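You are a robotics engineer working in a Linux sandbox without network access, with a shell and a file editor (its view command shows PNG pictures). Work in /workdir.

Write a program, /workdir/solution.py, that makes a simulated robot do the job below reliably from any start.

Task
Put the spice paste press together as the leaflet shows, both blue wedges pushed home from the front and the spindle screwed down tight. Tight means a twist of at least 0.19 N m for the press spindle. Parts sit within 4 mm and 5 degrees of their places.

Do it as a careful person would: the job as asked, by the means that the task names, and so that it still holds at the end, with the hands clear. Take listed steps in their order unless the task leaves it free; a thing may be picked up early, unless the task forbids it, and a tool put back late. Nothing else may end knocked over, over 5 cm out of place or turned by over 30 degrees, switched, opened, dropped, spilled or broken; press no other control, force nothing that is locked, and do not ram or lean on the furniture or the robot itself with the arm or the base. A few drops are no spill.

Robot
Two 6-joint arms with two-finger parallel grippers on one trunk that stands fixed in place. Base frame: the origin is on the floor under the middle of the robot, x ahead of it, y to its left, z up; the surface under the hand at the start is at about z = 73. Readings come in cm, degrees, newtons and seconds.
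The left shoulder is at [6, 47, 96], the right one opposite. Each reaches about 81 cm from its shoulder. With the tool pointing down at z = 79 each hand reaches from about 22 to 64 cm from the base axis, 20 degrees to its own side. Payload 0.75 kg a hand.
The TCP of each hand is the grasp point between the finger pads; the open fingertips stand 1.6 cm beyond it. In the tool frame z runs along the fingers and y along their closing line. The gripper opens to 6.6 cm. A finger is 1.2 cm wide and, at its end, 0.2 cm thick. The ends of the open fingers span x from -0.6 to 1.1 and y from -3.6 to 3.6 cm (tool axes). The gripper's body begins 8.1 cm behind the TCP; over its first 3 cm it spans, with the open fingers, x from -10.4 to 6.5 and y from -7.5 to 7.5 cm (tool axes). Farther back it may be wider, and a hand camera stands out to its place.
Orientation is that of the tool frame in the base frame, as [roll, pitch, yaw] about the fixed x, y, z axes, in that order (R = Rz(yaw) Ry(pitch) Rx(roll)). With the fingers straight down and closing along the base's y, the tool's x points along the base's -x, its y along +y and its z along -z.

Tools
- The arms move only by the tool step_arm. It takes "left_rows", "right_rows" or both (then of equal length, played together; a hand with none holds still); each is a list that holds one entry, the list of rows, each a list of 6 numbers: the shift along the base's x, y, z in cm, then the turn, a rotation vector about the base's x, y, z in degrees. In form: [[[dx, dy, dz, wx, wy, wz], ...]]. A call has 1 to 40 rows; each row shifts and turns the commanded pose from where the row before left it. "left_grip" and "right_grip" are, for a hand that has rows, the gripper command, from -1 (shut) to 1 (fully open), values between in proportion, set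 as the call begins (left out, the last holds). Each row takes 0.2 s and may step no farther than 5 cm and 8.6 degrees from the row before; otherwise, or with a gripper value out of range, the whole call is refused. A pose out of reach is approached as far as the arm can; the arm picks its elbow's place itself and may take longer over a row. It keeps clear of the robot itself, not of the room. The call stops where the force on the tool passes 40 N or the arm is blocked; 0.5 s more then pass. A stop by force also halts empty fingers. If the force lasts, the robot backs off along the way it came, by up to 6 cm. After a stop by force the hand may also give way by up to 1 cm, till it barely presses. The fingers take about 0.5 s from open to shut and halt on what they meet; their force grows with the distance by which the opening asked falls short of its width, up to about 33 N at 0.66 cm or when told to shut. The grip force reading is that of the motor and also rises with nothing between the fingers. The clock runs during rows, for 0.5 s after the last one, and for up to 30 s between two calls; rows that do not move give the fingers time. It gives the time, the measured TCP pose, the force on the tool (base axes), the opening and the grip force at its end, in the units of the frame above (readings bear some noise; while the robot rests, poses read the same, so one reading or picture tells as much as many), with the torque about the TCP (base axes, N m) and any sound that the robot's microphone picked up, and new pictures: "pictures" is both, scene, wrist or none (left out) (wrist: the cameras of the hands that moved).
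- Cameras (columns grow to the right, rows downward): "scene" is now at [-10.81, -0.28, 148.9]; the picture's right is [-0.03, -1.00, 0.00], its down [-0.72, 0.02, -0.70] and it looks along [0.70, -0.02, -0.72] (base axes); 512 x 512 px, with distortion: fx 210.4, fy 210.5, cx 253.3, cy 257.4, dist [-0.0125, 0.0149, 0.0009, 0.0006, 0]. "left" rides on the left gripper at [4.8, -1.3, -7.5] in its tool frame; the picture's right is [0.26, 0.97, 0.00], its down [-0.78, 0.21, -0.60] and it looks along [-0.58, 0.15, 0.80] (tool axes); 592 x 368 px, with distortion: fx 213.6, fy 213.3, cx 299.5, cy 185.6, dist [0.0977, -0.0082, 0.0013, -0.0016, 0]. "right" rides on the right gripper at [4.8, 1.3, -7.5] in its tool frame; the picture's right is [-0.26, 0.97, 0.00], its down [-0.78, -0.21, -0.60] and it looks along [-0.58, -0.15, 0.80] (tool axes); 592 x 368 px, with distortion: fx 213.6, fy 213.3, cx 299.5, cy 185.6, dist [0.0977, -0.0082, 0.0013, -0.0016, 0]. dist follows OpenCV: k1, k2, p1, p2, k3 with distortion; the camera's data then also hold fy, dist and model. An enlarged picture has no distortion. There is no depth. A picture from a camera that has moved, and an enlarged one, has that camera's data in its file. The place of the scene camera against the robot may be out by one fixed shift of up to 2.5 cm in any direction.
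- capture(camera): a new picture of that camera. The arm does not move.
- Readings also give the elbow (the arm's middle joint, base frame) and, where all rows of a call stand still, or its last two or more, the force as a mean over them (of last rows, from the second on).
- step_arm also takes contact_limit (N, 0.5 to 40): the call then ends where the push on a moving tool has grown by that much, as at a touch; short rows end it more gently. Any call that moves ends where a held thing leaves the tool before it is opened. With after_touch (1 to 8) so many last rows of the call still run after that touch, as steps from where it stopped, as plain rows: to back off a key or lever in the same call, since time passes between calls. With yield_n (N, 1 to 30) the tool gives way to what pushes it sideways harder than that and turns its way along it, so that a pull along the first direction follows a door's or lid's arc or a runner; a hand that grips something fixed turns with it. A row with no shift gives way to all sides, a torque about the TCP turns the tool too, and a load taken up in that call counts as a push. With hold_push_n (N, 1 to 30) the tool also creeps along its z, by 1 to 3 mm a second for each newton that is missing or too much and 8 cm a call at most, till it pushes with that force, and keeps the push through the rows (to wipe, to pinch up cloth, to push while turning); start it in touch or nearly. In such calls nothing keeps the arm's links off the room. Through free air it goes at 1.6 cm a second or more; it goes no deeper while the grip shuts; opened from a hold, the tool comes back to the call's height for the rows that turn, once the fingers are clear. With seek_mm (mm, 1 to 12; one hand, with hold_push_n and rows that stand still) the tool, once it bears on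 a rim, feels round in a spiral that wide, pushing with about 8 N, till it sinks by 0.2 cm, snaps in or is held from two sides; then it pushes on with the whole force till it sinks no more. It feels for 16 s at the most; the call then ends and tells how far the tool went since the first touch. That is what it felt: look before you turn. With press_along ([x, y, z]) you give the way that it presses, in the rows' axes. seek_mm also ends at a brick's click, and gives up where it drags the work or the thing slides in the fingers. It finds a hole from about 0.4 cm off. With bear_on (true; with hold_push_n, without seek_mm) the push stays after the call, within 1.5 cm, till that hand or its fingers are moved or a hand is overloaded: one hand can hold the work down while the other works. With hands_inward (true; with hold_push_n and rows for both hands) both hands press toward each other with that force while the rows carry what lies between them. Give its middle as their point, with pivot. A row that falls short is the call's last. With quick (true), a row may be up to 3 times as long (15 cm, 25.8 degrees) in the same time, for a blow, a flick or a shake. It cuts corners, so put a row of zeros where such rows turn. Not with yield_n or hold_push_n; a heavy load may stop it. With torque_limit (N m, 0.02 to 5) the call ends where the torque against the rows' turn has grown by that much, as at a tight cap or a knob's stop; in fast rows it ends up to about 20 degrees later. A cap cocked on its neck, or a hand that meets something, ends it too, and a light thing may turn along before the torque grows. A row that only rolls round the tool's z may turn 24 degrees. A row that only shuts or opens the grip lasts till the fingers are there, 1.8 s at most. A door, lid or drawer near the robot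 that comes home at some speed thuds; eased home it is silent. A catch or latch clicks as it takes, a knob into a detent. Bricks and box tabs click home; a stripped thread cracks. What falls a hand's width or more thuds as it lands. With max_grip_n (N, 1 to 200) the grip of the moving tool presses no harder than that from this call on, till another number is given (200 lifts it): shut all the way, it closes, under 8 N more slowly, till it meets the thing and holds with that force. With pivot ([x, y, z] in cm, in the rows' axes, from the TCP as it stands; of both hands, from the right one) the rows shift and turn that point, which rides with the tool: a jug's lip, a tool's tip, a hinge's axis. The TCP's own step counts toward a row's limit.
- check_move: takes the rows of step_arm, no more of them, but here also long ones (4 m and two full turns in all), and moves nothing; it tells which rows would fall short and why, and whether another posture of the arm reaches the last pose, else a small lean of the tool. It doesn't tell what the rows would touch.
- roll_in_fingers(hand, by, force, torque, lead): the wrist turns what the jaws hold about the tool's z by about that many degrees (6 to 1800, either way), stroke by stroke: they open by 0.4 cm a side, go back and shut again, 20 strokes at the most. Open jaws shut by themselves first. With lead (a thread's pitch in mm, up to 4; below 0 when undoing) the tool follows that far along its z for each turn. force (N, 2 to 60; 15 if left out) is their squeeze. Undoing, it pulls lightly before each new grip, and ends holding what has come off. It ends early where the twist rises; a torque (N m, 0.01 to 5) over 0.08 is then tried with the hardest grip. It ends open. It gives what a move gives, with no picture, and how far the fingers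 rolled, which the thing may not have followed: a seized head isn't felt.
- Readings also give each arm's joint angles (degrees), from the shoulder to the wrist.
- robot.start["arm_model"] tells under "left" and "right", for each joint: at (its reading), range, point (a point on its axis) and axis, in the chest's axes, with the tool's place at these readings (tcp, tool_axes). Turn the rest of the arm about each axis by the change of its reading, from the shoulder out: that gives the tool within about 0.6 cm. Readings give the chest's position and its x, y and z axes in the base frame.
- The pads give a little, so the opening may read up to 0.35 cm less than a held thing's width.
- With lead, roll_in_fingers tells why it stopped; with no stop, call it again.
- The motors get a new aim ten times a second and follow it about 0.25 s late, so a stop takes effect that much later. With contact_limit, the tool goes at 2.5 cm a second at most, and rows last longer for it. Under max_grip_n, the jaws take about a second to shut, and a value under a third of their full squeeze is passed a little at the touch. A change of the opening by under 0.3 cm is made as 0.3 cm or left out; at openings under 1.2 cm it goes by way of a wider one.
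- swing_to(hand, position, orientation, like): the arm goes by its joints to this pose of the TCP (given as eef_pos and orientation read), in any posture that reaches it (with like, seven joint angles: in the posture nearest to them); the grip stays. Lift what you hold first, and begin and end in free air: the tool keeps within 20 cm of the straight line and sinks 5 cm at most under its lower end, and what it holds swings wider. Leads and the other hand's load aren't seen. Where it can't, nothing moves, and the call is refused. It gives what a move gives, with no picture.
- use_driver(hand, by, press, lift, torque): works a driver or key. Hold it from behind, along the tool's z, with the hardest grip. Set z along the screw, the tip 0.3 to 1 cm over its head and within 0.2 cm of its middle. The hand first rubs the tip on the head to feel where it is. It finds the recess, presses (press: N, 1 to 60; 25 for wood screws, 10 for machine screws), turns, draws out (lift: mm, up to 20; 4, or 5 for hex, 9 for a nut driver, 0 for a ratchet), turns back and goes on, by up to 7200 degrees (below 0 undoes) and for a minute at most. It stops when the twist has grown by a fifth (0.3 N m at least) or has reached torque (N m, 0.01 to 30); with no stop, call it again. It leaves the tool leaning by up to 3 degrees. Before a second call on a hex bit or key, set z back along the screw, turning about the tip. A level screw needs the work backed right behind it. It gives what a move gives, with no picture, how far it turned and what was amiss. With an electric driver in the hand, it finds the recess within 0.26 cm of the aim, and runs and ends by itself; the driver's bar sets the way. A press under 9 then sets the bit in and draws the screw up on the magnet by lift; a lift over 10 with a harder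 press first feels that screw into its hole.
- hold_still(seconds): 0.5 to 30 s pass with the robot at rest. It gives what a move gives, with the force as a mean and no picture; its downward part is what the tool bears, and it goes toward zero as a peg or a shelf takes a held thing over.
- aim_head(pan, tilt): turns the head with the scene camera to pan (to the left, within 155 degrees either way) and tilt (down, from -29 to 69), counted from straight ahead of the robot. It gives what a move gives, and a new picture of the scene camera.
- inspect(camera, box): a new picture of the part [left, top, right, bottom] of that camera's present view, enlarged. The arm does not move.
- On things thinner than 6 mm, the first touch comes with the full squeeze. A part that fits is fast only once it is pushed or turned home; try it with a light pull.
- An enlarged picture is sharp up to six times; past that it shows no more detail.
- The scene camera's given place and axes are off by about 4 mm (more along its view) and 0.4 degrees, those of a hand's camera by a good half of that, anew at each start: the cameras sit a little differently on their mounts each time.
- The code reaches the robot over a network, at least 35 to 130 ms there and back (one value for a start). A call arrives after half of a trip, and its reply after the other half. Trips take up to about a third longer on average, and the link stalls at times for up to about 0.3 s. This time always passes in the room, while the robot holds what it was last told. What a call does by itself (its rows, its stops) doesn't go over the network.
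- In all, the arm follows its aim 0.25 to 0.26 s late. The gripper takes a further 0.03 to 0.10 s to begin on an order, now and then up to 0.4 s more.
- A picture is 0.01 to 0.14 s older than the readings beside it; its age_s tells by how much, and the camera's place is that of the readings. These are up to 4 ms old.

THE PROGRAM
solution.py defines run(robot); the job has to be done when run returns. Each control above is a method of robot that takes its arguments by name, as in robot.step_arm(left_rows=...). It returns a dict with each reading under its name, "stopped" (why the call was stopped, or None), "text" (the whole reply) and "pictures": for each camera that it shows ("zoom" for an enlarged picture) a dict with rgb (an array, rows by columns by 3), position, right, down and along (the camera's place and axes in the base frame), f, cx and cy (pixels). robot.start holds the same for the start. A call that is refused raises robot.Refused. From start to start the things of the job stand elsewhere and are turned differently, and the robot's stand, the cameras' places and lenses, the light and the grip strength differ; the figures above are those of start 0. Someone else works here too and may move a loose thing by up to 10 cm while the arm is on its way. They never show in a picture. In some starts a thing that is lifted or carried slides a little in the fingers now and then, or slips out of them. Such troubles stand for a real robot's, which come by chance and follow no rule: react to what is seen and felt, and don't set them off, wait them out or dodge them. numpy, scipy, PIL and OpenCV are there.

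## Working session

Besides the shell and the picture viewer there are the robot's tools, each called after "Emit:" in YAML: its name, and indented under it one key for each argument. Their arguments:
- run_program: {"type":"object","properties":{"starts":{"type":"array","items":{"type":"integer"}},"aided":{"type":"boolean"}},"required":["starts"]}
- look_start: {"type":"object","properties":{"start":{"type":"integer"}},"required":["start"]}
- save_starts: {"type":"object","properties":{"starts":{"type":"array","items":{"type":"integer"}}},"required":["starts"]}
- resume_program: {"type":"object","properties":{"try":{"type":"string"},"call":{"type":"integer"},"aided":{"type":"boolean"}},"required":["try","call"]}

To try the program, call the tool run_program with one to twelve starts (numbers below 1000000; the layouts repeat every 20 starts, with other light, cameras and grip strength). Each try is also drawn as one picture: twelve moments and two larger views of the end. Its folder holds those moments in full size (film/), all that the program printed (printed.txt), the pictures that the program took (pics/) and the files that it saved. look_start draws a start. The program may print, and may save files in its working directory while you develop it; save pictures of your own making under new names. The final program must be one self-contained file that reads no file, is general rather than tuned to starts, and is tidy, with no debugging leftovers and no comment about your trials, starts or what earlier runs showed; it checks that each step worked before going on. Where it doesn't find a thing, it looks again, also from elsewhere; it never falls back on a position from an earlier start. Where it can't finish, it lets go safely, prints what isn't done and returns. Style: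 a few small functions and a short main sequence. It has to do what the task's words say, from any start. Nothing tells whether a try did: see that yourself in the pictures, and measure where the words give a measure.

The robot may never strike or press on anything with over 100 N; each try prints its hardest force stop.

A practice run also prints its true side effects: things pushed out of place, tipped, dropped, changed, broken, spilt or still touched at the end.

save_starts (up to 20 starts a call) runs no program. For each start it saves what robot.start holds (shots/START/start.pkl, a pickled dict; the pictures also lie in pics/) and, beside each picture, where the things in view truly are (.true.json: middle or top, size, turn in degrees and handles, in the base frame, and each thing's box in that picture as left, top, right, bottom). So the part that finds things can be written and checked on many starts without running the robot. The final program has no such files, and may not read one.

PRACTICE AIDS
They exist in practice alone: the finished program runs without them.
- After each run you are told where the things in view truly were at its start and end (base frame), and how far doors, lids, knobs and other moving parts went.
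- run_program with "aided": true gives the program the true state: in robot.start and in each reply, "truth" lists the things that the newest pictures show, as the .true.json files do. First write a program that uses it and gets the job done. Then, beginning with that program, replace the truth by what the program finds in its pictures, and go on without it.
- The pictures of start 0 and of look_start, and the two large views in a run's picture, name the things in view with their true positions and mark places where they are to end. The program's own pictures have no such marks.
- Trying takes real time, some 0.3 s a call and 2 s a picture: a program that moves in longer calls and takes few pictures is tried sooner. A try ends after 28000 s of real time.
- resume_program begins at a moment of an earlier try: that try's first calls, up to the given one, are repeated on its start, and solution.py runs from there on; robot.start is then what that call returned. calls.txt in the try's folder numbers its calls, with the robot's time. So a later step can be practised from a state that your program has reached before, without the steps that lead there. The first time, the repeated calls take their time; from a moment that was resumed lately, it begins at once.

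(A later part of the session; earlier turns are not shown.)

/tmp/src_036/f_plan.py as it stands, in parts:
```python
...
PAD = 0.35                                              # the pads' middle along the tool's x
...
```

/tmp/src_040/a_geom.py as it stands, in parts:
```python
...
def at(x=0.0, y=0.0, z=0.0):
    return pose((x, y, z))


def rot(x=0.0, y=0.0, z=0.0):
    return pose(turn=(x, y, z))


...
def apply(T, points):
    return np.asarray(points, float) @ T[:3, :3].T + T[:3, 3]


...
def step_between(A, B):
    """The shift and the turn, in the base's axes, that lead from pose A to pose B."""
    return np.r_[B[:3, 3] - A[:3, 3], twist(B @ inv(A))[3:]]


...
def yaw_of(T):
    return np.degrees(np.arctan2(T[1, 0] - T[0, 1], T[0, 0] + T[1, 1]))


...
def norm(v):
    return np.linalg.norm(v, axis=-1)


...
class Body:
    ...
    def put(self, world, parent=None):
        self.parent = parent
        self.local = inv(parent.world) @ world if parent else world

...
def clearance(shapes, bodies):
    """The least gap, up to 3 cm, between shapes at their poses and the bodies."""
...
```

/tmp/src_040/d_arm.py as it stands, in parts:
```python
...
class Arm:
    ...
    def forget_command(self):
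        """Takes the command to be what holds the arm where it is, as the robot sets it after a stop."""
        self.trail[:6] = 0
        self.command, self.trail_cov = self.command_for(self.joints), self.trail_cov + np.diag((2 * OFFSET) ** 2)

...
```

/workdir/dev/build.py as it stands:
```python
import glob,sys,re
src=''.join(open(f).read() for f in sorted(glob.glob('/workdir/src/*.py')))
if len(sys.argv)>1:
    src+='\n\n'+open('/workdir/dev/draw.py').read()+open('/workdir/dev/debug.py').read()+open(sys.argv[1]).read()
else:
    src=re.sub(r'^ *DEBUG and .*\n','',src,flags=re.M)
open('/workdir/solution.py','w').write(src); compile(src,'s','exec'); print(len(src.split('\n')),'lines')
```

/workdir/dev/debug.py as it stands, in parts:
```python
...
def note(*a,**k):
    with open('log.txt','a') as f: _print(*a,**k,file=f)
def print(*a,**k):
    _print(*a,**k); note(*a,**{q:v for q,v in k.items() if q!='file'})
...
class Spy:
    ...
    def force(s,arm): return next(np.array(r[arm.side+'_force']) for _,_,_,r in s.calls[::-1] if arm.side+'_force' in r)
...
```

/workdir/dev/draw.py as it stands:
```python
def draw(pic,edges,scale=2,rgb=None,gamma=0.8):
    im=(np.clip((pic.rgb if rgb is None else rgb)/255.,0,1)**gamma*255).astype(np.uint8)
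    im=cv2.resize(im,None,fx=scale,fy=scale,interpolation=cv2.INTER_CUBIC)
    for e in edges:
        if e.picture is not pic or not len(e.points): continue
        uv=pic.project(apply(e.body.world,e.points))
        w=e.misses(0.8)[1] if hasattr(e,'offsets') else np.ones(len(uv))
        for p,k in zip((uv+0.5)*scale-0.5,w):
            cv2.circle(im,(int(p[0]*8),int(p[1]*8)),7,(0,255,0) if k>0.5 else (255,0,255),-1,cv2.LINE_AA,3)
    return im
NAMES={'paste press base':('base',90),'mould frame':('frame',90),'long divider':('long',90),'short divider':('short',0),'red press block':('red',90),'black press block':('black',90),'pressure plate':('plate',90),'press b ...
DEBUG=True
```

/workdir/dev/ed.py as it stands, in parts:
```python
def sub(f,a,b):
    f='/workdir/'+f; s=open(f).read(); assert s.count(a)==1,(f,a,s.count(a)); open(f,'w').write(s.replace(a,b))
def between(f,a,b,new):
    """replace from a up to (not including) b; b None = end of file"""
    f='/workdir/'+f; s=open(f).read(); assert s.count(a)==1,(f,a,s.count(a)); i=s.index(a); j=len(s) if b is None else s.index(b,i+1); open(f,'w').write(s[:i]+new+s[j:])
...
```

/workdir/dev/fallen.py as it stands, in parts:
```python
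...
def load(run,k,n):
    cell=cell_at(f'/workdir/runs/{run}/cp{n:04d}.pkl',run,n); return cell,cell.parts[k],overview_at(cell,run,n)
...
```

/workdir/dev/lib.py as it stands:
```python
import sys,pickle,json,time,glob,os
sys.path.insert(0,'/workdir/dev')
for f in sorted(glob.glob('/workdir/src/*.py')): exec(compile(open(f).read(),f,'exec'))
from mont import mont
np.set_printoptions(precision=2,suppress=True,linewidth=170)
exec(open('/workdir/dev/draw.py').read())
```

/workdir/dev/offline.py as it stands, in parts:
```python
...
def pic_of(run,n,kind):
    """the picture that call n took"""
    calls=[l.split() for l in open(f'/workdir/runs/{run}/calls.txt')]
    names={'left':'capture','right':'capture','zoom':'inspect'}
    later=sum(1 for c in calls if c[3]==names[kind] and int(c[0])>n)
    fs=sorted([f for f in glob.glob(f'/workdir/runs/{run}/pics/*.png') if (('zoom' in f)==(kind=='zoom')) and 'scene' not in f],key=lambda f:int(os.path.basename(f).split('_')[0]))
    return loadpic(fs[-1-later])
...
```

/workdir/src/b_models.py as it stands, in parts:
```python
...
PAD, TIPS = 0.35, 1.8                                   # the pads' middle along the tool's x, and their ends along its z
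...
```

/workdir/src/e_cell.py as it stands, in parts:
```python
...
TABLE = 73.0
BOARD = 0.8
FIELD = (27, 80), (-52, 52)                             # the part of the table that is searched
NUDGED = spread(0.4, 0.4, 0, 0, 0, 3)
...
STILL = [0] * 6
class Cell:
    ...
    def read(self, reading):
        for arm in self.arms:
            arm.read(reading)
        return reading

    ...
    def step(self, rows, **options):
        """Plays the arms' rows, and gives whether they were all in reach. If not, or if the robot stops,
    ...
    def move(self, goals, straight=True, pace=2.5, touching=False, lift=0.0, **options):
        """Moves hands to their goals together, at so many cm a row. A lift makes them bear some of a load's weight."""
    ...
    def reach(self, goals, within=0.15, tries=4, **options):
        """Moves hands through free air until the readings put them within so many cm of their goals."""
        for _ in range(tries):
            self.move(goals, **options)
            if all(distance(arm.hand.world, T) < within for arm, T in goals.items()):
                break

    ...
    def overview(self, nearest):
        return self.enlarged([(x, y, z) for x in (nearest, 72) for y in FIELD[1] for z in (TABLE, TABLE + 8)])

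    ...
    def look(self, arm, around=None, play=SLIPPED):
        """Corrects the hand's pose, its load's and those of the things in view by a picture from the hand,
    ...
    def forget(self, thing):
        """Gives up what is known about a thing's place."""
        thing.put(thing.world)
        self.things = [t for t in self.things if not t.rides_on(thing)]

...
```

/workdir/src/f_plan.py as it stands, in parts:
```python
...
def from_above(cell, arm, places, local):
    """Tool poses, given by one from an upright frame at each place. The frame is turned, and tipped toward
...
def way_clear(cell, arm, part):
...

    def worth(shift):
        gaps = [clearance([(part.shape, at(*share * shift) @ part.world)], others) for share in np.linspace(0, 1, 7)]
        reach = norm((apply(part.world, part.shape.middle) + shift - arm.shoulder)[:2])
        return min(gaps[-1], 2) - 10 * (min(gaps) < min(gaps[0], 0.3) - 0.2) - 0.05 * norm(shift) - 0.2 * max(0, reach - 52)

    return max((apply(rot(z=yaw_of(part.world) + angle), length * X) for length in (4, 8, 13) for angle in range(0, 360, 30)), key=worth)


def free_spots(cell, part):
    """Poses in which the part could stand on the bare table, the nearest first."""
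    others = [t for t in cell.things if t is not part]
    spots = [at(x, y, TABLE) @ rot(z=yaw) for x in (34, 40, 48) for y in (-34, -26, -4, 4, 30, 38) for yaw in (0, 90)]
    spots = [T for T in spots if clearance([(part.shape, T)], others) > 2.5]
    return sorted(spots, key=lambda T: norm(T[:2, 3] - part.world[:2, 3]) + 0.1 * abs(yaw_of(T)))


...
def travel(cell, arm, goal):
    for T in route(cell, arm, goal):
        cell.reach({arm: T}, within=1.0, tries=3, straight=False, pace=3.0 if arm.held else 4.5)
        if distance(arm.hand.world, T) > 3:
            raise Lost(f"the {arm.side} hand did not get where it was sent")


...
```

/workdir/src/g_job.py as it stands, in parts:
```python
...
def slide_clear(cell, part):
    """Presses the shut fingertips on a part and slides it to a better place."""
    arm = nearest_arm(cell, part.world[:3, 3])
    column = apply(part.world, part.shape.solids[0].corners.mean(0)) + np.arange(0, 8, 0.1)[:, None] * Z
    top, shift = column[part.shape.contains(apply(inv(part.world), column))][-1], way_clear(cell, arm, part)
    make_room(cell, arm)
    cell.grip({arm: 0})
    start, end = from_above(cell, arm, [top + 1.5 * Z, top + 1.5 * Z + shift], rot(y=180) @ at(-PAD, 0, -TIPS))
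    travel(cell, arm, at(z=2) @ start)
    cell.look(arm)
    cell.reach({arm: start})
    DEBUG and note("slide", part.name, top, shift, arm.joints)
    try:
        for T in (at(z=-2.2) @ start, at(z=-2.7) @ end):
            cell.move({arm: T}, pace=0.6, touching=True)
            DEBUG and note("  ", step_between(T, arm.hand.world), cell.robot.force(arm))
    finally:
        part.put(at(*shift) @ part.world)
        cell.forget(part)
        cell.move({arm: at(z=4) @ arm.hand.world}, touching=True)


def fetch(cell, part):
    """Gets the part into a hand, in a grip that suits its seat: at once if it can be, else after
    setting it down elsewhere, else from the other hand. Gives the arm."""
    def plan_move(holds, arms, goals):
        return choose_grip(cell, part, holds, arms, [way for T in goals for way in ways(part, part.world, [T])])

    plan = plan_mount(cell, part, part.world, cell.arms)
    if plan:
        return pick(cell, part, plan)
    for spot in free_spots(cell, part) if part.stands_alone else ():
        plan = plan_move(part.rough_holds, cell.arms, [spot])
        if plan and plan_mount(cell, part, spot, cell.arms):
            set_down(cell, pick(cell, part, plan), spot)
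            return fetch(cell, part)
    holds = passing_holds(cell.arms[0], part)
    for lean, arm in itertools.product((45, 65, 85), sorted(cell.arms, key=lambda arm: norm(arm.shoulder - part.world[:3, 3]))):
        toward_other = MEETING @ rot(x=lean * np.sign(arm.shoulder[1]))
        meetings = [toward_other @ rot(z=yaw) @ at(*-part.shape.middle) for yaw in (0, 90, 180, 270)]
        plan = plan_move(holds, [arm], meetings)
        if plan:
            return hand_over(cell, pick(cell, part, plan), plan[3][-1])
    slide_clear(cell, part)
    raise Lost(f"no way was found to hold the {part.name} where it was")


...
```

```bash
cd /workdir; cat > /tmp/v.py <<'E'
exec(open('/workdir/dev/offline.py').read())
run='042_start10'
ims=[]
for n in (140,168,197,418):
    d=pic_of(run,n,'left') if True else None
    ims.append(cv2.resize(d['rgb'][:,:,::-1],(592,368)))
cv2.imwrite('/tmp/a.jpg',np.vstack([np.hstack(ims[:2]),np.hstack(ims[2:])]))
E
python3 /tmp/v.py; grep -n "capture\|inspect" runs/042_start10/calls.txt | sed -n 1,5p
```

```text
4:4 8.7 s capture
5:5 8.8 s capture
7:7 9.9 s inspect
8:8 10.0 s inspect
9:9 10.1 s inspect
```

View /tmp/a.jpg

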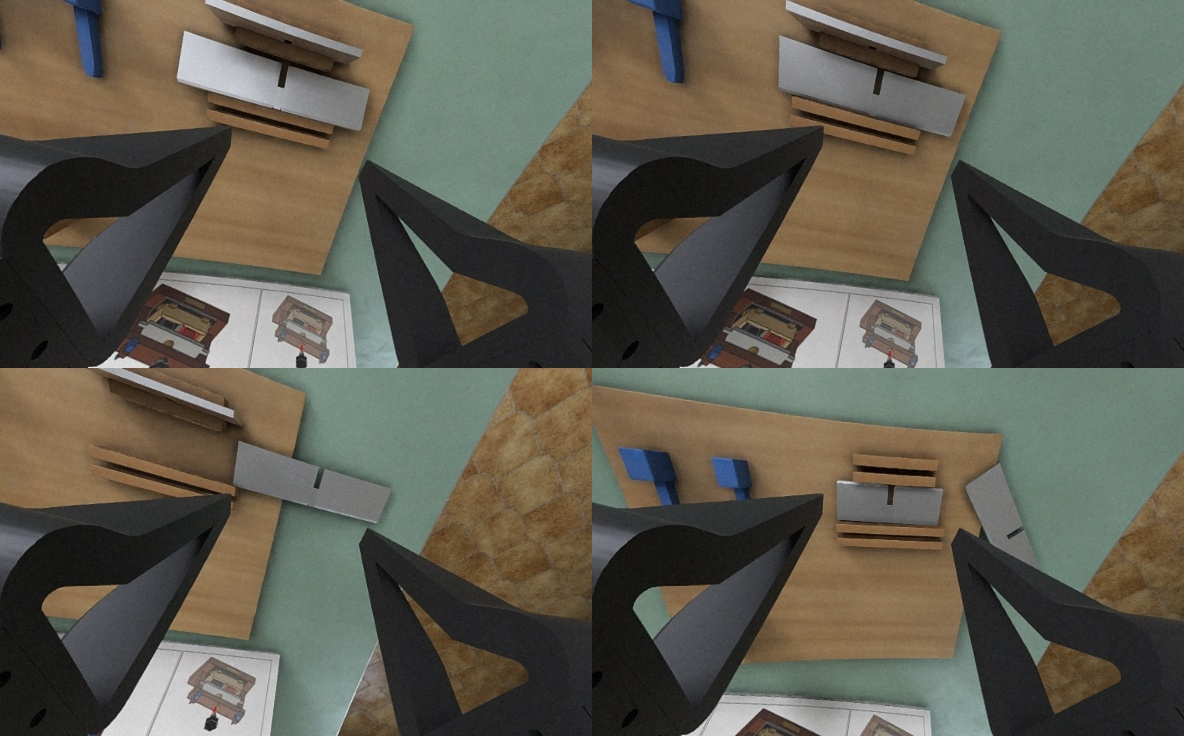

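```bash
cd /workdir; cat src/a_geom.py src/d_arm.py
```

```text
import itertools
from contextlib import suppress
from functools import cache

import cv2
import numpy as np
from scipy.linalg import block_diag
from scipy.spatial import ConvexHull
from scipy.spatial.transform import Rotation


class Failed(Exception):
    """A step could not be done."""


class Lost(Failed):
    """Things are not as they were taken to be."""


# ---------------------------------------------------------------- poses (4 x 4, cm and degrees)

X, Y, Z = np.eye(3)


def pose(shift=(0, 0, 0), turn=(0, 0, 0)):
    T = np.eye(4)
    T[:3, :3] = cv2.Rodrigues(np.radians(np.array(turn, float)))[0]
    T[:3, 3] = shift
    return T


def at(x=0.0, y=0.0, z=0.0):
    return pose((x, y, z))


def rot(x=0.0, y=0.0, z=0.0):
    return pose(turn=(x, y, z))


def inv(T):
    return np.linalg.inv(T)


def apply(T, points):
    return np.asarray(points, float) @ T[:3, :3].T + T[:3, 3]


def twist(T):
    """The shift and the rotation vector of a pose."""
    return np.r_[T[:3, 3], Rotation.from_matrix(T[:3, :3]).as_rotvec(degrees=True)]


def step_between(A, B):
    """The shift and the turn, in the base's axes, that lead from pose A to pose B."""
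    return np.r_[B[:3, 3] - A[:3, 3], twist(B @ inv(A))[3:]]


def stepped(T, step):
    """Pose T shifted, and turned about its own origin, in the base's axes."""
    moved = pose(turn=step[3:]) @ T
    moved[:3, 3] = T[:3, 3] + step[:3]
    return moved


def distance(A, B):
    """How far two poses differ, in cm; ten degrees count as one cm."""
    return norm(norm(step_between(A, B).reshape(2, 3)) * (1, 0.1))


def yaw_of(T):
    return np.degrees(np.arctan2(T[1, 0] - T[0, 1], T[0, 0] + T[1, 1]))


def tilt_of(T):
    return np.degrees(np.arccos(np.clip(T[2, 2], -1, 1)))


def spread(*sigmas):
    """The covariance of a twist whose six numbers vary independently."""
    return np.diag(np.maximum(sigmas, 1e-4) ** 2)


def norm(v):
    return np.linalg.norm(v, axis=-1)


def unit(v):
    return v / (norm(v)[..., None] + 1e-12)


# ---------------------------------------------------------------- shapes

class Solid:
    """A convex piece of a part. Its edges are rounded by the given radius."""

    def __init__(self, corners, colour=None, radius=0.0):
        self.corners, self.colour, self.radius = np.array(corners, float), colour, radius
        hull = ConvexHull(self.corners)
        self.planes = hull.equations[np.unique(hull.equations.round(4) + 0.0, axis=0, return_index=True)[1]]
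        self.edges = []
        for face, neighbours in enumerate(hull.neighbors):
            for k, other in enumerate(neighbours):
                n1, n2 = hull.equations[face, :3], hull.equations[other, :3]
                if face < other and n1 @ n2 < 0.9999:
                    self.edges.append((*np.delete(hull.simplices[face], k), n1, n2))


def span(a):
    return (-a, a) if np.isscalar(a) else a


def corners(x, y, z):
    """Corners of a box; each side is a range, or a half width about zero."""
    return list(itertools.product(span(x), span(y), span(z)))


def box(x, y, z, colour=None, radius=0.0):
    return Solid(corners(x, y, z), colour, radius)


def loft(sections, colour=None):
    """The hull of level rectangles, each given by its two sides and its height."""
    return Solid([c for x, y, z in sections for c in corners(x, y, [z])], colour)


def drum(r, z, colour=None, radius=0.0, x=0.0, y=0.0, sides=20):
    a = np.arange(sides) * 2 * np.pi / sides
    return Solid([(x + r * np.cos(t), y + r * np.sin(t), h) for t in a for h in z], colour, radius)


def mirrored(solids, axis):
    flip = np.where(np.arange(3) == "xyz".index(axis), -1, 1)
    return solids + [Solid(s.corners * flip, s.colour, s.radius) for s in solids]


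class Shape:
    """A union of solids, with points sampled along the edges that show on it."""

    def __init__(self, solids, pitch=0.25):
        self.solids = solids
        self.planes = np.vstack([s.planes for s in solids])
        self.first = np.cumsum([0] + [len(s.planes) for s in solids[:-1]])
        self.corners = np.vstack([s.corners for s in solids])
        self.middle = (self.corners.min(0) + self.corners.max(0)) / 2
        self.size = norm(self.corners - self.middle).max()
        rows = []
        for k, s in enumerate(solids):
            for i, j, n1, n2 in s.edges:
                a, b = s.corners[i], s.corners[j]
                count = max(1, int(norm(b - a) / pitch))
                for t in (np.arange(count) + 0.5) / count:
                    rows.append([*(a + t * (b - a)), *unit(b - a), *n1, *n2, k, i, j, t])
        rows = np.array(rows).reshape(-1, 16)
        beside = unit(np.cross(rows[:, 3:6], rows[:, 6:9]))
        around = [rows[:, :3] + 0.02 * (np.cos(a) * rows[:, 6:9] + np.sin(a) * beside)
                  for a in np.arange(0.1, 2 * np.pi, np.pi / 16)]
        filled = sum(self.contains(p) for p in around) / 32
        bend = np.arccos(np.clip((rows[:, 6:9] * rows[:, 9:12]).sum(1), -1, 1)) / (2 * np.pi)
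        convex, hollow = abs(filled - 0.5 + bend) < 0.04, (filled > 0.6) & (filled < 0.9)
        rows, self.hollow = rows[convex | hollow], hollow[convex | hollow]
        self.points, self.along, self.n1, self.n2 = np.split(rows[:, :12], 4, axis=1)
        self.radius = np.array([solids[int(k)].radius for k in rows[:, 12]])
        self.colour = np.array([solids[int(k)].colour for k in rows[:, 12]])
        self.source = rows[:, 12:]
        samples = np.vstack([[s.corners.mean(0) for s in solids], self.corners, self.points])
        self.probes = samples[np.unique(samples // 0.6, axis=0, return_index=True)[1]]

    def distance(self, points):
        """How far points lie outside the shape, at least; below zero inside."""
        heights = points @ self.planes[:, :3].T + self.planes[:, 3]
        return np.maximum.reduceat(heights, self.first, axis=1).min(1)

    def contains(self, points):
        return self.distance(points) < 0

    def hides(self, eye, points, margin=0.0):
        """Which points the shape, grown by the margin, hides from the eye."""
        rays = points - eye
        near = norm(np.cross(unit(rays), self.middle - eye)) < self.size + 2 * margin
        slope = rays[near] @ self.planes[:, :3].T
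        with np.errstate(divide="ignore", invalid="ignore"):
            t = (margin - self.planes[:, :3] @ eye - self.planes[:, 3]) / slope
        enter = np.maximum.reduceat(np.where(slope < 0, t, 0), self.first, axis=1)
        leave = np.minimum.reduceat(np.where(slope >= 0, t, 1), self.first, axis=1)
        near[near] = (np.maximum(enter, 0) < np.minimum(leave, 1)).any(1)
        return near


class Body:
    """A thing, hand or camera, with its pose relative to what carries it."""

    def __init__(self, name, shape=None, local=np.eye(4), parent=None, margin=-0.02):
        self.name, self.shape, self.local, self.parent, self.margin = name, shape, local, parent, margin

    @property
    def world(self):
        return self.parent.world @ self.local if self.parent else self.local

    def put(self, world, parent=None):
        self.parent = parent
        self.local = inv(parent.world) @ world if parent else world

    def rides_on(self, other):
        return self is other or (self.parent is not None and self.parent.rides_on(other))


def clearance(shapes, bodies):
    """The least gap, up to 3 cm, between shapes at their poses and the bodies."""
    gap = 3.0
    for (shape, T), body in itertools.product(shapes, bodies):
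        across = inv(body.world) @ T
        if body.shape.distance(apply(across, [shape.middle]))[0] < shape.size + gap:
            gap = min(gap, body.shape.distance(apply(across, shape.probes)).min(),
                      shape.distance(apply(inv(across), body.shape.probes)).min())
    return gap


def at_rest(shape, T, bodies):
    """Whether the shape could lie like that: sunk in none of the bodies, its middle over where it touches them."""
    probes = apply(T, shape.probes)
    gaps = np.min([body.shape.distance(apply(inv(body.world), probes)) for body in bodies], 0)
    around = np.array([apply(rot(z=angle), X) for angle in range(0, 360, 30)])
    reach = (probes[gaps < 0.7] - apply(T, shape.middle)) @ around.T
    return gaps.min() > -0.7 and reach.max(0, initial=-1).min() > -0.5


# ---------------------------------------------------------------- the arms

LINKS = ((0, 0, 0), (0, 0, 0), (5.955, 0, 30), (0, 0, 30), (0, 0, 0), (0, 0, 0))
AXES = np.array([Z, Y, Y, Z, Y, Z])
TOOL = 19.97                                            # from the wrist's centre to the TCP
LIMITS = np.array([(-170, -100, 24, -165, 12, -170), (170, 68, 170, 165, 122, 170)])
FRICTION = np.array([0.12, 1.25, 0.3, 0.12, 0.13, 0.1])  # how far each joint trails its command, in degrees
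OPEN = 6.6
# What may be wrong in an arm's readings: each joint's zero, its sag under load, the arm's place against
# the scene camera, the camera's place on the hand, and a rest that holds only nearby.
ERRORS = np.r_[[1.3] * 6, [1.2] * 6, [1.3] * 3, [0.1] * 3, 0.25, 0.25, 0.25, 0.6, 0.6, 0.6]
# What else keeps an arm from its command: an offset of the commanded pose, and each joint's sag.
OFFSET = np.r_[[0.5] * 3, [0.7] * 3, np.zeros(6)]
SAG = np.r_[np.zeros(6), 0.3, 1, 1, 0.7, 1, 0.5]


def senses(path):
    """Which way each joint turns along the path; zero where it is not worth a move."""
    way = path[-1] - path[0]
    return np.sign(way) * (abs(way) > np.maximum(0.15 * FRICTION, 0.05))


class Arm:
    """An arm's kinematics, its command, and what its camera has taught about its readings."""

    def __init__(self, side, start):
        self.side, self.held = side, None
        self.shoulder = np.add(start["chest position"], start["arm_model"][side]["point"][1])
        self.hand = Body(side + " hand", hand_shape(-1.3 if side == "left" else 1.3), margin=0.6)
        self.fingers = [Body("finger", finger_shape(s), parent=self.hand, margin=0.08) for s in (1, -1)]
        self.forearm = Body("forearm", Shape([box(3, 3, (-2, 32))], pitch=5), margin=1.0)
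        self.grasp = Body("grasp", parent=self.hand)
        self.errors, self.cov = np.zeros(len(ERRORS)), np.diag(ERRORS ** 2)
        self.read(start)
        self.camera = Body("camera", local=inv(self.reported) @ camera_pose(start["pictures"][side]), parent=self.hand)
        self.command, self.learnt_at = self.reported, self.joints
        self.trail, self.trail_cov = np.zeros(12), np.diag((OFFSET + SAG) ** 2)

    def read(self, reading):
        self.reported = at(*reading[self.side + "_eef_pos"])
        self.reported[:3, :3] = Rotation.from_euler("xyz", reading[self.side + "_orientation"], degrees=True).as_matrix()
        self.joints, self.width = self.inverse(self.reported), reading[self.side + "_width"]
        self.torque = -self.reported[:3, 2] @ reading[self.side + "_wrist_torque"]
        self.hand.local = self.reported @ self.correction(self.joints)
        self.forearm.local = self.hand.local @ inv(self.reported) @ self.links(self.joints)[2]
        for finger, sign in zip(self.fingers, (1, -1)):
            finger.local = at(y=sign * self.width / 2)

    def links(self, joints):
        """The frames of the six joints and of the tool."""
        frames = [at(*self.shoulder)]
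        for link, axis, angle in zip(LINKS, AXES, joints):
            frames.append(frames[-1] @ pose(link, axis * angle))
        return np.array(frames[1:] + [frames[-1] @ at(z=TOOL)])

    def inverse(self, T):
        wrist = T[:3, 3] - TOOL * T[:3, 2] - self.shoulder
        upper, fore, crook = norm(LINKS[2]), LINKS[3][2], np.arctan2(LINKS[2][0], LINKS[2][2])
        elbow = np.arccos(np.clip((wrist @ wrist - upper ** 2 - fore ** 2) / (2 * upper * fore), -1, 1))
        lean = np.arctan2(norm(wrist[:2]), wrist[2]) - np.arctan2(fore * np.sin(elbow), upper + fore * np.cos(elbow))
        arm = np.degrees([np.arctan2(wrist[1], wrist[0]), lean - crook, elbow + crook])
        R = (rot(z=arm[0]) @ rot(y=arm[1] + arm[2])).T @ T
        return np.r_[arm, np.degrees(np.arctan2([R[1, 2], norm(R[:2, 2]), R[2, 1]], [R[0, 2], R[2, 2], -R[2, 0]]))]

    def jacobian(self, joints):
        """How a degree of each joint moves the tool, in the base's axes."""
        frames = self.links(joints)
        axes = np.einsum("nij,nj->ni", frames[:6, :3, :3], AXES)
        return np.c_[np.radians(np.cross(axes, frames[6, :3, 3] - frames[:6, :3, 3])), axes].T

    def effects(self, joints):
        """How each of the errors moves the tool, in the tool's own axes."""
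        J, R = self.jacobian(joints), self.links(joints)[6, :3, :3]
        turns = np.r_[R.T @ J[:3], R.T @ J[3:]]
        levers = (np.cross(J[3:].T, 10 * R[:, 2])[:, 2] - np.degrees(J[2])) / (40, 40, 30, 10, 10, 10)
        return np.c_[turns, turns * levers, np.r_[R.T, np.zeros((3, 3))], np.eye(6, 3), np.eye(6)]

    def correction(self, joints):
        error = self.effects(joints) @ self.errors
        return pose(error[:3], error[3:])

    def pose_at(self, joints):
        return self.links(joints)[6] @ self.correction(joints)

    def joints_for(self, T):
        """The joints' readings that truly put the tool at T."""
        joints = self.inverse(T)
        for _ in range(2):
            joints = self.inverse(T @ inv(self.correction(joints)))
        return joints

    def slack(self, T):
        """How many degrees the joints stay within their limits with the tool at T."""
        for solve in (self.inverse, self.joints_for):
            joints = solve(T)
            slack = min((joints - LIMITS[0]).min(), (LIMITS[1] - joints).min())
            if slack < -12:
                break
        return slack

    def doubt(self):
        """The covariance of the hand's pose, grown with the way it has come since the last look."""
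        kept = np.exp(-0.02 - norm(self.joints - self.learnt_at) / 60)
        scale = np.r_[np.ones(len(ERRORS) - 6), np.full(6, kept)]
        self.errors, self.learnt_at = self.errors * scale, self.joints
        self.cov = self.cov * np.outer(scale, scale) + np.diag((1 - scale ** 2) * ERRORS ** 2)
        self.hand.local = self.reported @ self.correction(self.joints)
        H = self.effects(self.joints)
        return H @ self.cov @ H.T

    def learn(self, cov):
        """Takes over the hand's pose as a picture has shown it, with its covariance."""
        H = self.effects(self.joints)
        before = H @ self.cov @ H.T
        gain = self.cov @ H.T @ np.linalg.inv(before)
        self.errors = self.errors + gain @ (twist(inv(self.reported) @ self.hand.local) - H @ self.errors)
        self.cov = self.cov - gain @ (before - cov) @ gain.T

    def path_to(self, T, straight, count):
        """Joint angles from here to T, along a straight line or as the joints go."""
        if not straight:
            return np.linspace(self.joints, self.joints_for(T), count + 1)
        way = step_between(self.hand.world, T)
        return np.array([self.joints] + [self.joints_for(stepped(self.hand.world, way * (k + 1) / count)) for k in range(count)])

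    def poses_to(self, T, straight, count):
        return [self.pose_at(joints) for joints in self.path_to(T, straight, count)]

    def command_for(self, joints):
        """The command under which the joints come to rest there, but for their friction."""
        return at(*self.trail[:3]) @ self.links(joints + self.trail[6:])[6] @ rot(*self.trail[3:6])

    def rows(self, path, lift):
        """The rows that lead the joints along the path, or so much higher; the first take up their friction."""
        poses = [at(z=lift) @ self.command_for(joints + FRICTION * senses(path)) for joints in path]
        lead_in, count = step_between(self.command, poses[0]), int(distance(self.command, poses[0]) / 0.7) + 1
        poses = [stepped(self.command, lead_in * k / count) for k in range(count)] + poses
        self.command = poses[-1]
        return [step_between(A, B).tolist() for A, B in itertools.pairwise(poses)]

    def learn_trail(self, path):
        """Learns how the arm trails its command from where it has ended after the path, in free air."""
        J, way = self.jacobian(self.joints), norm(path[-1] - path[0])
        H = np.c_[block_diag(np.eye(3), self.reported[:3, :3]), J]
        cov = self.trail_cov + np.diag(OFFSET ** 2 * (0.002 + 0.0001 * way) + SAG ** 2 * (0.0025 + 0.0007 * way))
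        noise = spread(*[0.08] * 6) + J @ spread(*FRICTION * np.where(senses(path), 0.15, 0.7)) @ J.T
        gain = cov @ H.T @ np.linalg.inv(H @ cov @ H.T + noise)
        DEBUG and MISSES.append((self.side, way, step_between(self.reported, self.links(path[-1])[6])))
        self.trail = self.trail + gain @ step_between(self.reported, self.links(path[-1])[6])
        self.trail[6:] = np.clip(self.trail[6:], -3 * SAG[6:], 3 * SAG[6:])
        self.trail_cov = cov - gain @ H @ cov

    def forget_command(self):
        """Takes the command to be what holds the arm where it is, as the robot sets it after a stop."""
        self.trail[:6] = 0
        self.command, self.trail_cov = self.command_for(self.joints), self.trail_cov + np.diag((2 * OFFSET) ** 2)

    def shapes(self, T, width):
        """The gripper's shapes and their poses with the tool at T."""
        return [(self.hand.shape, T)] + [(f.shape, T @ at(y=s * width / 2)) for f, s in zip(self.fingers, (1, -1))]
```

```bash
cd /workdir; cat > /tmp/v.py <<'E'
import pickle,sys,numpy as np
for run in sys.argv[1:]:
    calls=pickle.load(open(f'/workdir/runs/{run}/calls.pkl','rb'))[0]
    for i,(k,name,a,r) in enumerate(calls):
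        if r.get('stopped') and 'torque' not in r['stopped']:
            print(run,k,r['stopped'][:150])
            for k2,n2,a2,r2 in calls[max(0,i-5):i+2]:
                if 'left_eef_pos' in r2:
                    rows={s:np.sum(a2[s][0],0).round(1).tolist() for s in ('left_rows','right_rows') if s in a2}
                    print('  ',k2,n2,rows,'L',r2['left_eef_pos'],r2['left_force'],'R',r2['right_eef_pos'],r2['right_force'],r2['right_orientation'],r2['right_width'])
E
python3 /tmp/v.py 042_start11 042_start17; grep -n -B12 -A4 "Looking again: the force\|Looking again: .*40" runs/042_start11/log.txt | cut -c1-200 | head -50
```

```text
042_start11 384 stopped in row 19 (right hand): the force on the tool passed its limit at 40 N (the readings are from after the stop); the commanded pose is now the m
   379 step_arm {'right_rows': [0.8, 0.1, -2.6, 0.0, -0.7, -0.1]} L [24.05, 43.42, 104.24] [0.2, -0.3, 0.4] R [55.41, -17.99, 78.12] [-11.4, -6.0, 1.9] [175.2, 4.7, 166.6] 3.4
   380 step_arm {'right_rows': [0.2, 0.4, 2.3, 1.0, -1.8, -0.0]} L [24.05, 43.42, 104.24] [0.7, -0.3, 0.0] R [55.56, -17.92, 78.33] [10.4, 5.3, -3.3] [174.8, 5.3, 166.1] 3.4
   382 step_arm {'right_rows': [0, 0, 0, 0, 0, 0]} L [24.05, 43.42, 104.24] [0.6, 0.3, -0.5] R [55.54, -17.93, 78.38] [4.7, 3.3, -0.6] [174.9, 5.3, 166.3] 1.11
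   383 step_arm {'right_rows': [0.1, 0.0, 3.2, 0.4, -0.3, 0.2]} L [24.05, 43.42, 104.24] [1.3, -0.4, -0.5] R [55.48, -17.92, 81.16] [0.1, 0.2, -5.5] [174.7, 5.3, 166.3] 1.11
   384 step_arm {'right_rows': [-4.1, -2.2, -2.5, -52.0, 4.0, 3.2]} L [24.05, 43.42, 104.24] [0.7, 0.9, 0.9] R [55.76, -16.62, 84.72] [-10.4, -7.1, -1.0] [-161.7, 11.2, 172.2] 1.11
   385 step_arm {'right_rows': [-2.3, -0.1, 5.0, 0.8, -0.7, -0.2]} L [24.05, 43.42, 104.24] [0.8, 0.9, -1.1] R [53.71, -16.94, 88.42] [17.6, 13.9, -0.5] [-162.0, 11.0, 171.6] 1.11
042_start17 441 stopped in row 9 (left hand): the force on the tool passed its limit at 40 N (the readings are from after the stop); the commanded pose is now the mea
   436 step_arm {'left_rows': [0, 0, 0, 0, 0, 0]} L [54.72, 24.96, 75.81] [-2.9, 0.9, 4.9] R [24.64, -43.31, 103.31] [-1.5, -0.7, 0.7] [-178.4, 0.1, 178.8] 2.41
   437 step_arm {'left_rows': [0.5, -0.5, 6.1, -1.2, -2.3, -0.3]} L [54.75, 24.97, 79.56] [-1.4, 1.2, -6.1] R [24.64, -43.3, 103.3] [-1.0, -0.5, 1.5] [-178.4, 0.1, 178.8] 2.41
   438 step_arm {'left_rows': [0.8, 2.1, 0.8, -42.8, -2.8, 0.5]} L [55.65, 24.73, 81.13] [0.6, -0.1, -4.2] R [24.63, -43.28, 103.27] [-1.4, 0.2, 0.9] [-178.4, 0.0, 178.8] 2.41
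   439 step_arm {'left_rows': [-0.9, 2.0, -7.8, -11.7, -5.1, -2.1]} L [55.47, 24.82, 76.06] [-7.3, 2.9, 4.4] R [24.64, -43.27, 103.25] [-1.2, 0.6, 0.3] [-178.4, 0.0, 178.8] 2.41
   440 step_arm {'left_rows': [0, 0, 0, 0, 0, 0]} L [55.53, 24.59, 76.23] [-5.5, 0.9, 7.4] R [24.64, -43.27, 103.25] [-0.6, -0.4, 0.3] [-178.4, 0.0, 178.8] 2.41
   441 step_arm {'left_rows': [-1.2, 0.2, -1.9, 9.7, 0.7, 5.1]} L [56.39, 24.01, 76.08] [1.1, -0.8, 1.9] R [24.64, -43.27, 103.25] [-1.0, 0.1, -0.9] [-178.4, 0.0, 178.8] 2.41
   442 step_arm {'left_rows': [-24.5, 17.0, 24.9, -24.2, 40.3, 119.4]} L [32.59, 40.96, 101.35] [9.1, -1.6, 1.6] R [24.64, -43.28, 103.24] [-0.8, 0.0, -0.7] [-178.4, -0.1, 178.8] 2.41
173-    look@367 r [0.77/415 held 0.70/55] [0.78/947 held 0.00/0] d[ 0.01 -0.02 -0.   -0.14  0.22  0.08] s[0.09 0.22] grasp[-0.01 -0.   -0.06  0.24  0.36 -0.26]
174-  push [ 0.3   0.3  -0.26]: out 0.42 off 0.18 [-0.1   0.11  0.39 -0.18 -0.3   0.48] [ -9.1 -13.3  12.1]
175-short:2     look@373 r [0.80/777] [0.78/1173] d[-0.    0.01  0.03  0.12 -0.32 -0.03] s[0.13 0.32]
176-  seat 0.73 [ 0.01  0.07 -0.    0.01 -0.   -0.04]
177-== done short divider: call 373 t=1001s
178-   truth base [32.8, 1.7] -7; moufra 0.1 0.1 78.2 y0 t0; londiv 0.1 0.1 78.2 y0 t0; shodiv 0.1 0.2 78.2 y0 t0;
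179-grip red block right at [0.   0.35 4.65] x [ 0.   -0.99 -0.13] z [ 0.    0.13 -0.99] q [31. 52. 61. -1. 61. 44.] [ 58.  55.  49.   8.  68. -21.] cost 1.78
180-    look@376 r [0.78/1043] d[-0.03 -0.03 -0.15  0.62 -0.01 -0.12] s[0.3  0.66]
181-    look@378 r [0.76/866] d[ 0.04 -0.04 -0.01  0.05 -0.1  -0.03] s[0.14 0.33]
182-    look@381 r [0.74/670] d[ 0.   -0.    0.05  0.19 -0.09  0.05] s[0.12 0.27]
183-closed 1.11 1.2
184-   !! call 384 step_arm ['stops so far: 1, the hardest at 40 N', 'stopped in row 19 (right hand): the force on the tool passed its limit at 40 N (the readings are from after the stop); the command
185:Looking again: stopped in row 19 (right hand): the force on the tool passed its limit at 40 N (the readings are from after the stop)
186-== lost: call 384 t=1025s
187-   truth base [32.8, 1.7] -7; moufra 0.1 0.1 78.2 y0 t0; londiv 0.1 0.1 78.2 y0 t0; shodiv 0.1 0.2 78.2 y0 t0;
188-== picked red block: call 394 t=1050s
189-   truth base [32.8, 1.7] -7; moufra 0.1 0.1 78.2 y0 t0; londiv 0.1 0.1 78.2 y0 t0; shodiv 0.1 0.2 78.2 y0 t0;
```

```bash
cd /workdir; cp -r src /tmp/src_042; cat dev/ed.py; cat > /tmp/e.py <<'E'
exec(open('/workdir/dev/ed.py').read())
sub(E,'FIELD = (27, 80), (-52, 52)   ','FIELD = (27, 80), (-58, 58)   ')
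sub(E,'for y in FIELD[1] for z in (TABLE, TABLE + 8)','for y in (-52, 52) for z in (TABLE, TABLE + 8)')
between(F,'    def worth(shift):','def free_spots','''    def worth(shift):
        gaps = [clearance([(part.shape, at(*share * shift + 0.35 * Z) @ part.world)], others) for share in np.linspace(0, 1, 21)]
        end = apply(part.world, part.shape.middle) + shift
        barred = min(gaps) < min(gaps[0], 0.3) - 0.2 or abs(end[1]) > FIELD[1][1] - 2
        return min(gaps[-1], 2) - 10 * barred - 0.05 * norm(shift) - 0.2 * max(0, norm((end - arm.shoulder)[:2]) - 52)

    return max((apply(rot(z=yaw_of(part.world) + angle), length * X) for length in (4, 7, 10) for angle in range(0, 360, 30)), key=worth)


''')
between(G,'    start, end = from_above(cell, arm, [top + 1.5','def fetch','''    start, _ = from_above(cell, arm, [top + 1.5 * Z, top + 1.5 * Z + shift], rot(y=180) @ at(-PAD, 0, -TIPS))
    travel(cell, arm, at(z=2) @ start)
    cell.look(arm)
    cell.reach({arm: start})
    DEBUG and note("slide", part.name, top, shift, arm.joints)
    try:
        cell.move({arm: at(z=-1.4) @ start}, pace=0.6, touching=True)
        DEBUG and note("  ", step_between(start, arm.hand.world), cell.robot.force(arm))
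        cell.step({arm: [STILL] * 15 + [[*shift / 25, 0, 0, 0]] * 25}, hold_push_n=3, press_along=[0, 0, -1])
        DEBUG and note("  ", step_between(start, arm.hand.world), cell.robot.force(arm))
    finally:
        arm.forget_command()
        part.put(at(*shift) @ part.world)
        cell.forget(part)
        cell.move({arm: at(z=4) @ arm.hand.world}, touching=True)


''')
E
python3 /tmp/e.py; grep -n "def free_spots" -B3 src/f_plan.py; grep -n "def fetch" -B5 src/g_job.py; cat dev/debug.py | head -80
```

```text
def sub(f,a,b):
    f='/workdir/'+f; s=open(f).read(); assert s.count(a)==1,(f,a,s.count(a)); open(f,'w').write(s.replace(a,b))
def between(f,a,b,new):
    """replace from a up to (not including) b; b None = end of file"""
    f='/workdir/'+f; s=open(f).read(); assert s.count(a)==1,(f,a,s.count(a)); i=s.index(a); j=len(s) if b is None else s.index(b,i+1); open(f,'w').write(s[:i]+new+s[j:])
A,B,C,D,E,F,G=('src/'+n+'.py' for n in 'a_geom b_models c_see d_arm e_cell f_plan g_job'.split())
93-    return max((apply(rot(z=yaw_of(part.world) + angle), length * X) for length in (4, 7, 10) for angle in range(0, 360, 30)), key=worth)
94-
95-
96:def free_spots(cell, part):
218-        part.put(at(*shift) @ part.world)
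219-        cell.forget(part)
220-        cell.move({arm: at(z=4) @ arm.hand.world}, touching=True)
221-
222-
223:def fetch(cell, part):


# ================= DEV ONLY
import pickle, time, traceback, os, sys
np.set_printoptions(precision=2,suppress=True,linewidth=200)
_print=print
def note(*a,**k):
    with open('log.txt','a') as f: _print(*a,**k,file=f)
def print(*a,**k):
    _print(*a,**k); note(*a,**{q:v for q,v in k.items() if q!='file'})
SPENT={}
class Spy:
    def __init__(s,robot,n=0): s.r=robot; s.start=robot.start; s.n=n; s.Refused=robot.Refused; s.truth=None; s.truths={}; s.calls=[]; s.last=robot.start
    def force(s,arm): return next(np.array(r[arm.side+'_force']) for _,_,_,r in s.calls[::-1] if arm.side+'_force' in r)
    def __getattr__(s,name):
        f=getattr(s.r,name)
        def g(**k):
            t=time.time(); r=f(**k); s.n+=1; SPENT[name]=SPENT.get(name,0)+time.time()-t
            if r.get('truth'): s.truth=r['truth']; s.truths=r['truth'] if name=='inspect' else s.truths
            s.calls.append((s.n,name,k,{a:b for a,b in r.items() if a!='pictures'}))
            if r['stopped'] or 'out of reach' in r['text'] or 'sound' in r['text'] or 'heard' in r['text']: note(f'   !! call {s.n} {name}',[l for l in r['text'].split('\n') if not l.startswith(('left_','right_','chest','head','time','left joints','right joints'))])
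            s.last=r
            return r
        return g
def truth_text(tr):
    try:
        tr=tr['things'] if isinstance(tr,dict) else tr
        b=[t for t in tr if 'base' in t['name']][0]; a=(b['yaw']+180)%180-90; B=at(*b['centre'][:2],0)@rot(z=a); out=f"base {b['centre'][:2]} {a:.0f};"
        for t in tr:
            p=apply(inv(B),t['centre'])
            if t is not b and abs(p[0])<9 and abs(p[1])<13: out+=f" {t['name'].split()[0][:3]}{t['name'].split()[-1][:3]} {p[0]:.1f} {p[1]:.1f} {p[2]:.1f} y{(t['yaw']-a+45)%90-45:.0f} t{t['tilt']};"
        return out
    except Exception as e: return repr(e)
def arm_text(arm,G,width,way): return f'{arm.side} at {G[:3,3]} x {G[:3,0]} z {G[:3,2]} q {arm.joints_for(way[0]@G).round()} {arm.joints_for(way[min(2,len(way)-1)]@G).round()}'
LOOKS=[0]
def _log(self,arm,pictures,found,before,cov):
    LOOKS[0]+=1
    st=[t for t in self.things if t is not arm.held]
    txt=f'    look@{self.robot.n} {arm.side[0]} '
    for p in pictures:
        f=[e for e in found if e.picture is p]
        txt+=f'[{agreement(f,st):.2f}/{sum(len(e.points) for e in f if e.body is not arm.held)}'+(f' held {agreement(f,[arm.held]):.2f}/{sum(len(e.points) for e in f if e.body is arm.held)}' if arm.held else '')+'] '
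    txt+=f'd{twist(inv(before[arm.hand])@arm.hand.local)} s{np.sqrt(np.diag(cov))[[0,3]]}'
    if arm.held: txt+=f' grasp{twist(arm.grasp.local)}'
    note(txt)
    ims=[draw(p,found,1.5 if k==0 else 552/p.extent[1]) for k,p in enumerate(pictures)]
    h=min(i.shape[0] for i in ims)
    cv2.imwrite(f'look{self.robot.n:04d}.jpg',np.hstack([i[:h] for i in ims])[:,:,::-1])
    CAL.append((arm.side,arm.joints,arm.reported,arm.hand.local,agreement(found)))
CAL=[]; CANDS=[]; MISSES=[]
Cell.log=_log
def _plain(cell):
    bodies=[cell.base,*cell.parts,*cell.boards,*cell.stands,*[b for a in cell.arms for b in (a.grasp,a.hand,a.camera)]]
    ix=lambda b: None if b is None else bodies.index(b)
    return dict(n=cell.robot.n,poses=[(b.local,ix(b.parent)) for b in bodies],
      known=[ix(t) for t in cell.things],arms=[(a.errors,a.cov,a.command,(a.trail,a.trail_cov),a.learnt_at,ix(a.held)) for a in cell.arms],
      head=cell.head.local,wide=dict(rgb=cell.wide.rgb.astype(np.uint8),f=cell.wide.focus[0],fy=cell.wide.focus[1],cx=cell.wide.centre[0],cy=cell.wide.centre[1],dist=cell.wide.dist),tc=cell.table_colour,
      back=cell.limits[-1].shape.corners[:,0].min(),home=getattr(cell,'home',None),start={'arm_model':cell.robot.start['arm_model'],'pictures':{k:{a:b for a,b in v.items() if a!='rgb'} for k,v in cell.robot.start['pictures'].items()}})
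def checkpoint(cell,name,quiet=True):
    note(f'== {name}: call {cell.robot.n} t={time.time()-T0:.0f}s')
    note('   truth',truth_text(cell.robot.truths))
    pickle.dump(_plain(cell),open(f'cp{cell.robot.n:04d}.pkl','wb'))
def restore(robot,path):
    d=pickle.load(open(path,'rb')); spy=Spy(robot,d['n'])
    spy.start={**robot.start,**d['start']}
    if 'left_eef_pos' not in spy.start:
        spy.start={**spy.step_arm(left_rows=[[[0]*6]]),**d['start']}
    cell=Cell(spy)
    bodies=[cell.base,*cell.parts,*cell.boards,*cell.stands,*[b for a in cell.arms for b in (a.grasp,a.hand,a.camera)]]
    for b,(T,p) in zip(bodies,d['poses']): b.local,b.parent=T,None if p is None else bodies[p]
    cell.things=[bodies[i] for i in d['known']]
    for a,v in zip(cell.arms,d['arms']):
        a.errors,a.cov,a.command,tr,a.learnt_at=v[:5]; a.trail,a.trail_cov=tr if len(tr)==2 else (a.trail,a.trail_cov); a.held=None if v[5] is None else bodies[v[5]]; a.read(spy.start)
    cell.head=Body('head',local=d['head']); cell.wide=Picture(d['wide'],cell.head); cell.table_colour=d['tc']; cell.home=d['home']; cell.back=d['back']-3
    cell.limits.append(Body("towel rail", Shape([box((10.5, 30), (-34, -26), (27, 32))], pitch=1), d['home']))
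    cell.limits.append(Body('back',Shape([box((d['back'],150),150,(0,200))],pitch=50)))
    return cell
T0=time.time()
def guarded(main):
    def run(robot):
```

```bash
cd /workdir; python3 dev/build.py dev/t6.py; cat dev/replay.py | head -40
```

```text
2007 lines
# offline survey from a run's pictures
exec(open('/workdir/dev/offline.py').read())
class Canned:
    Refused=Exception
    def __init__(s,run):
        s.dir=f'/workdir/runs/{run}/pics/'
        fs=sorted(glob.glob(s.dir+'*.png'),key=lambda f:int(os.path.basename(f).split('_')[0]))
        s.zooms=[f for f in fs if 'zoom' in f]; s.scenes=[f for f in fs if 'scene' in f]; s.fs=fs
        s.start=pickle.load(open('/workdir/shots/0/start.pkl','rb')); s.n=0
    def aim_head(s,**k): return {**s.start,'pictures':{'scene':loadpic(s.scenes[1] if os.path.basename(s.scenes[0]).startswith('000') else s.scenes[0])}}
    def inspect(s,**k): return {'pictures':{'zoom':loadpic(s.zooms.pop(0))}}
def surveyed(run):
    cell=Cell(Canned(run))
    for a in cell.arms: a.read({a.side+'_eef_pos':[24,44*np.sign(a.shoulder[1]),104],a.side+'_orientation':[180,0,180],a.side+'_width':6.6,a.side+'_wrist_torque':[0,0,0]})
    cell.read=lambda r:r
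    keep=cell.overview
    def ov(n): cell.pic=keep(n); return cell.pic
    cell.overview=ov
    try:
        cell.survey(0)
        for s in cell.stands: cell.leave_stand(s)
    except Lost as e: print(e)
    print()
    return cell
```

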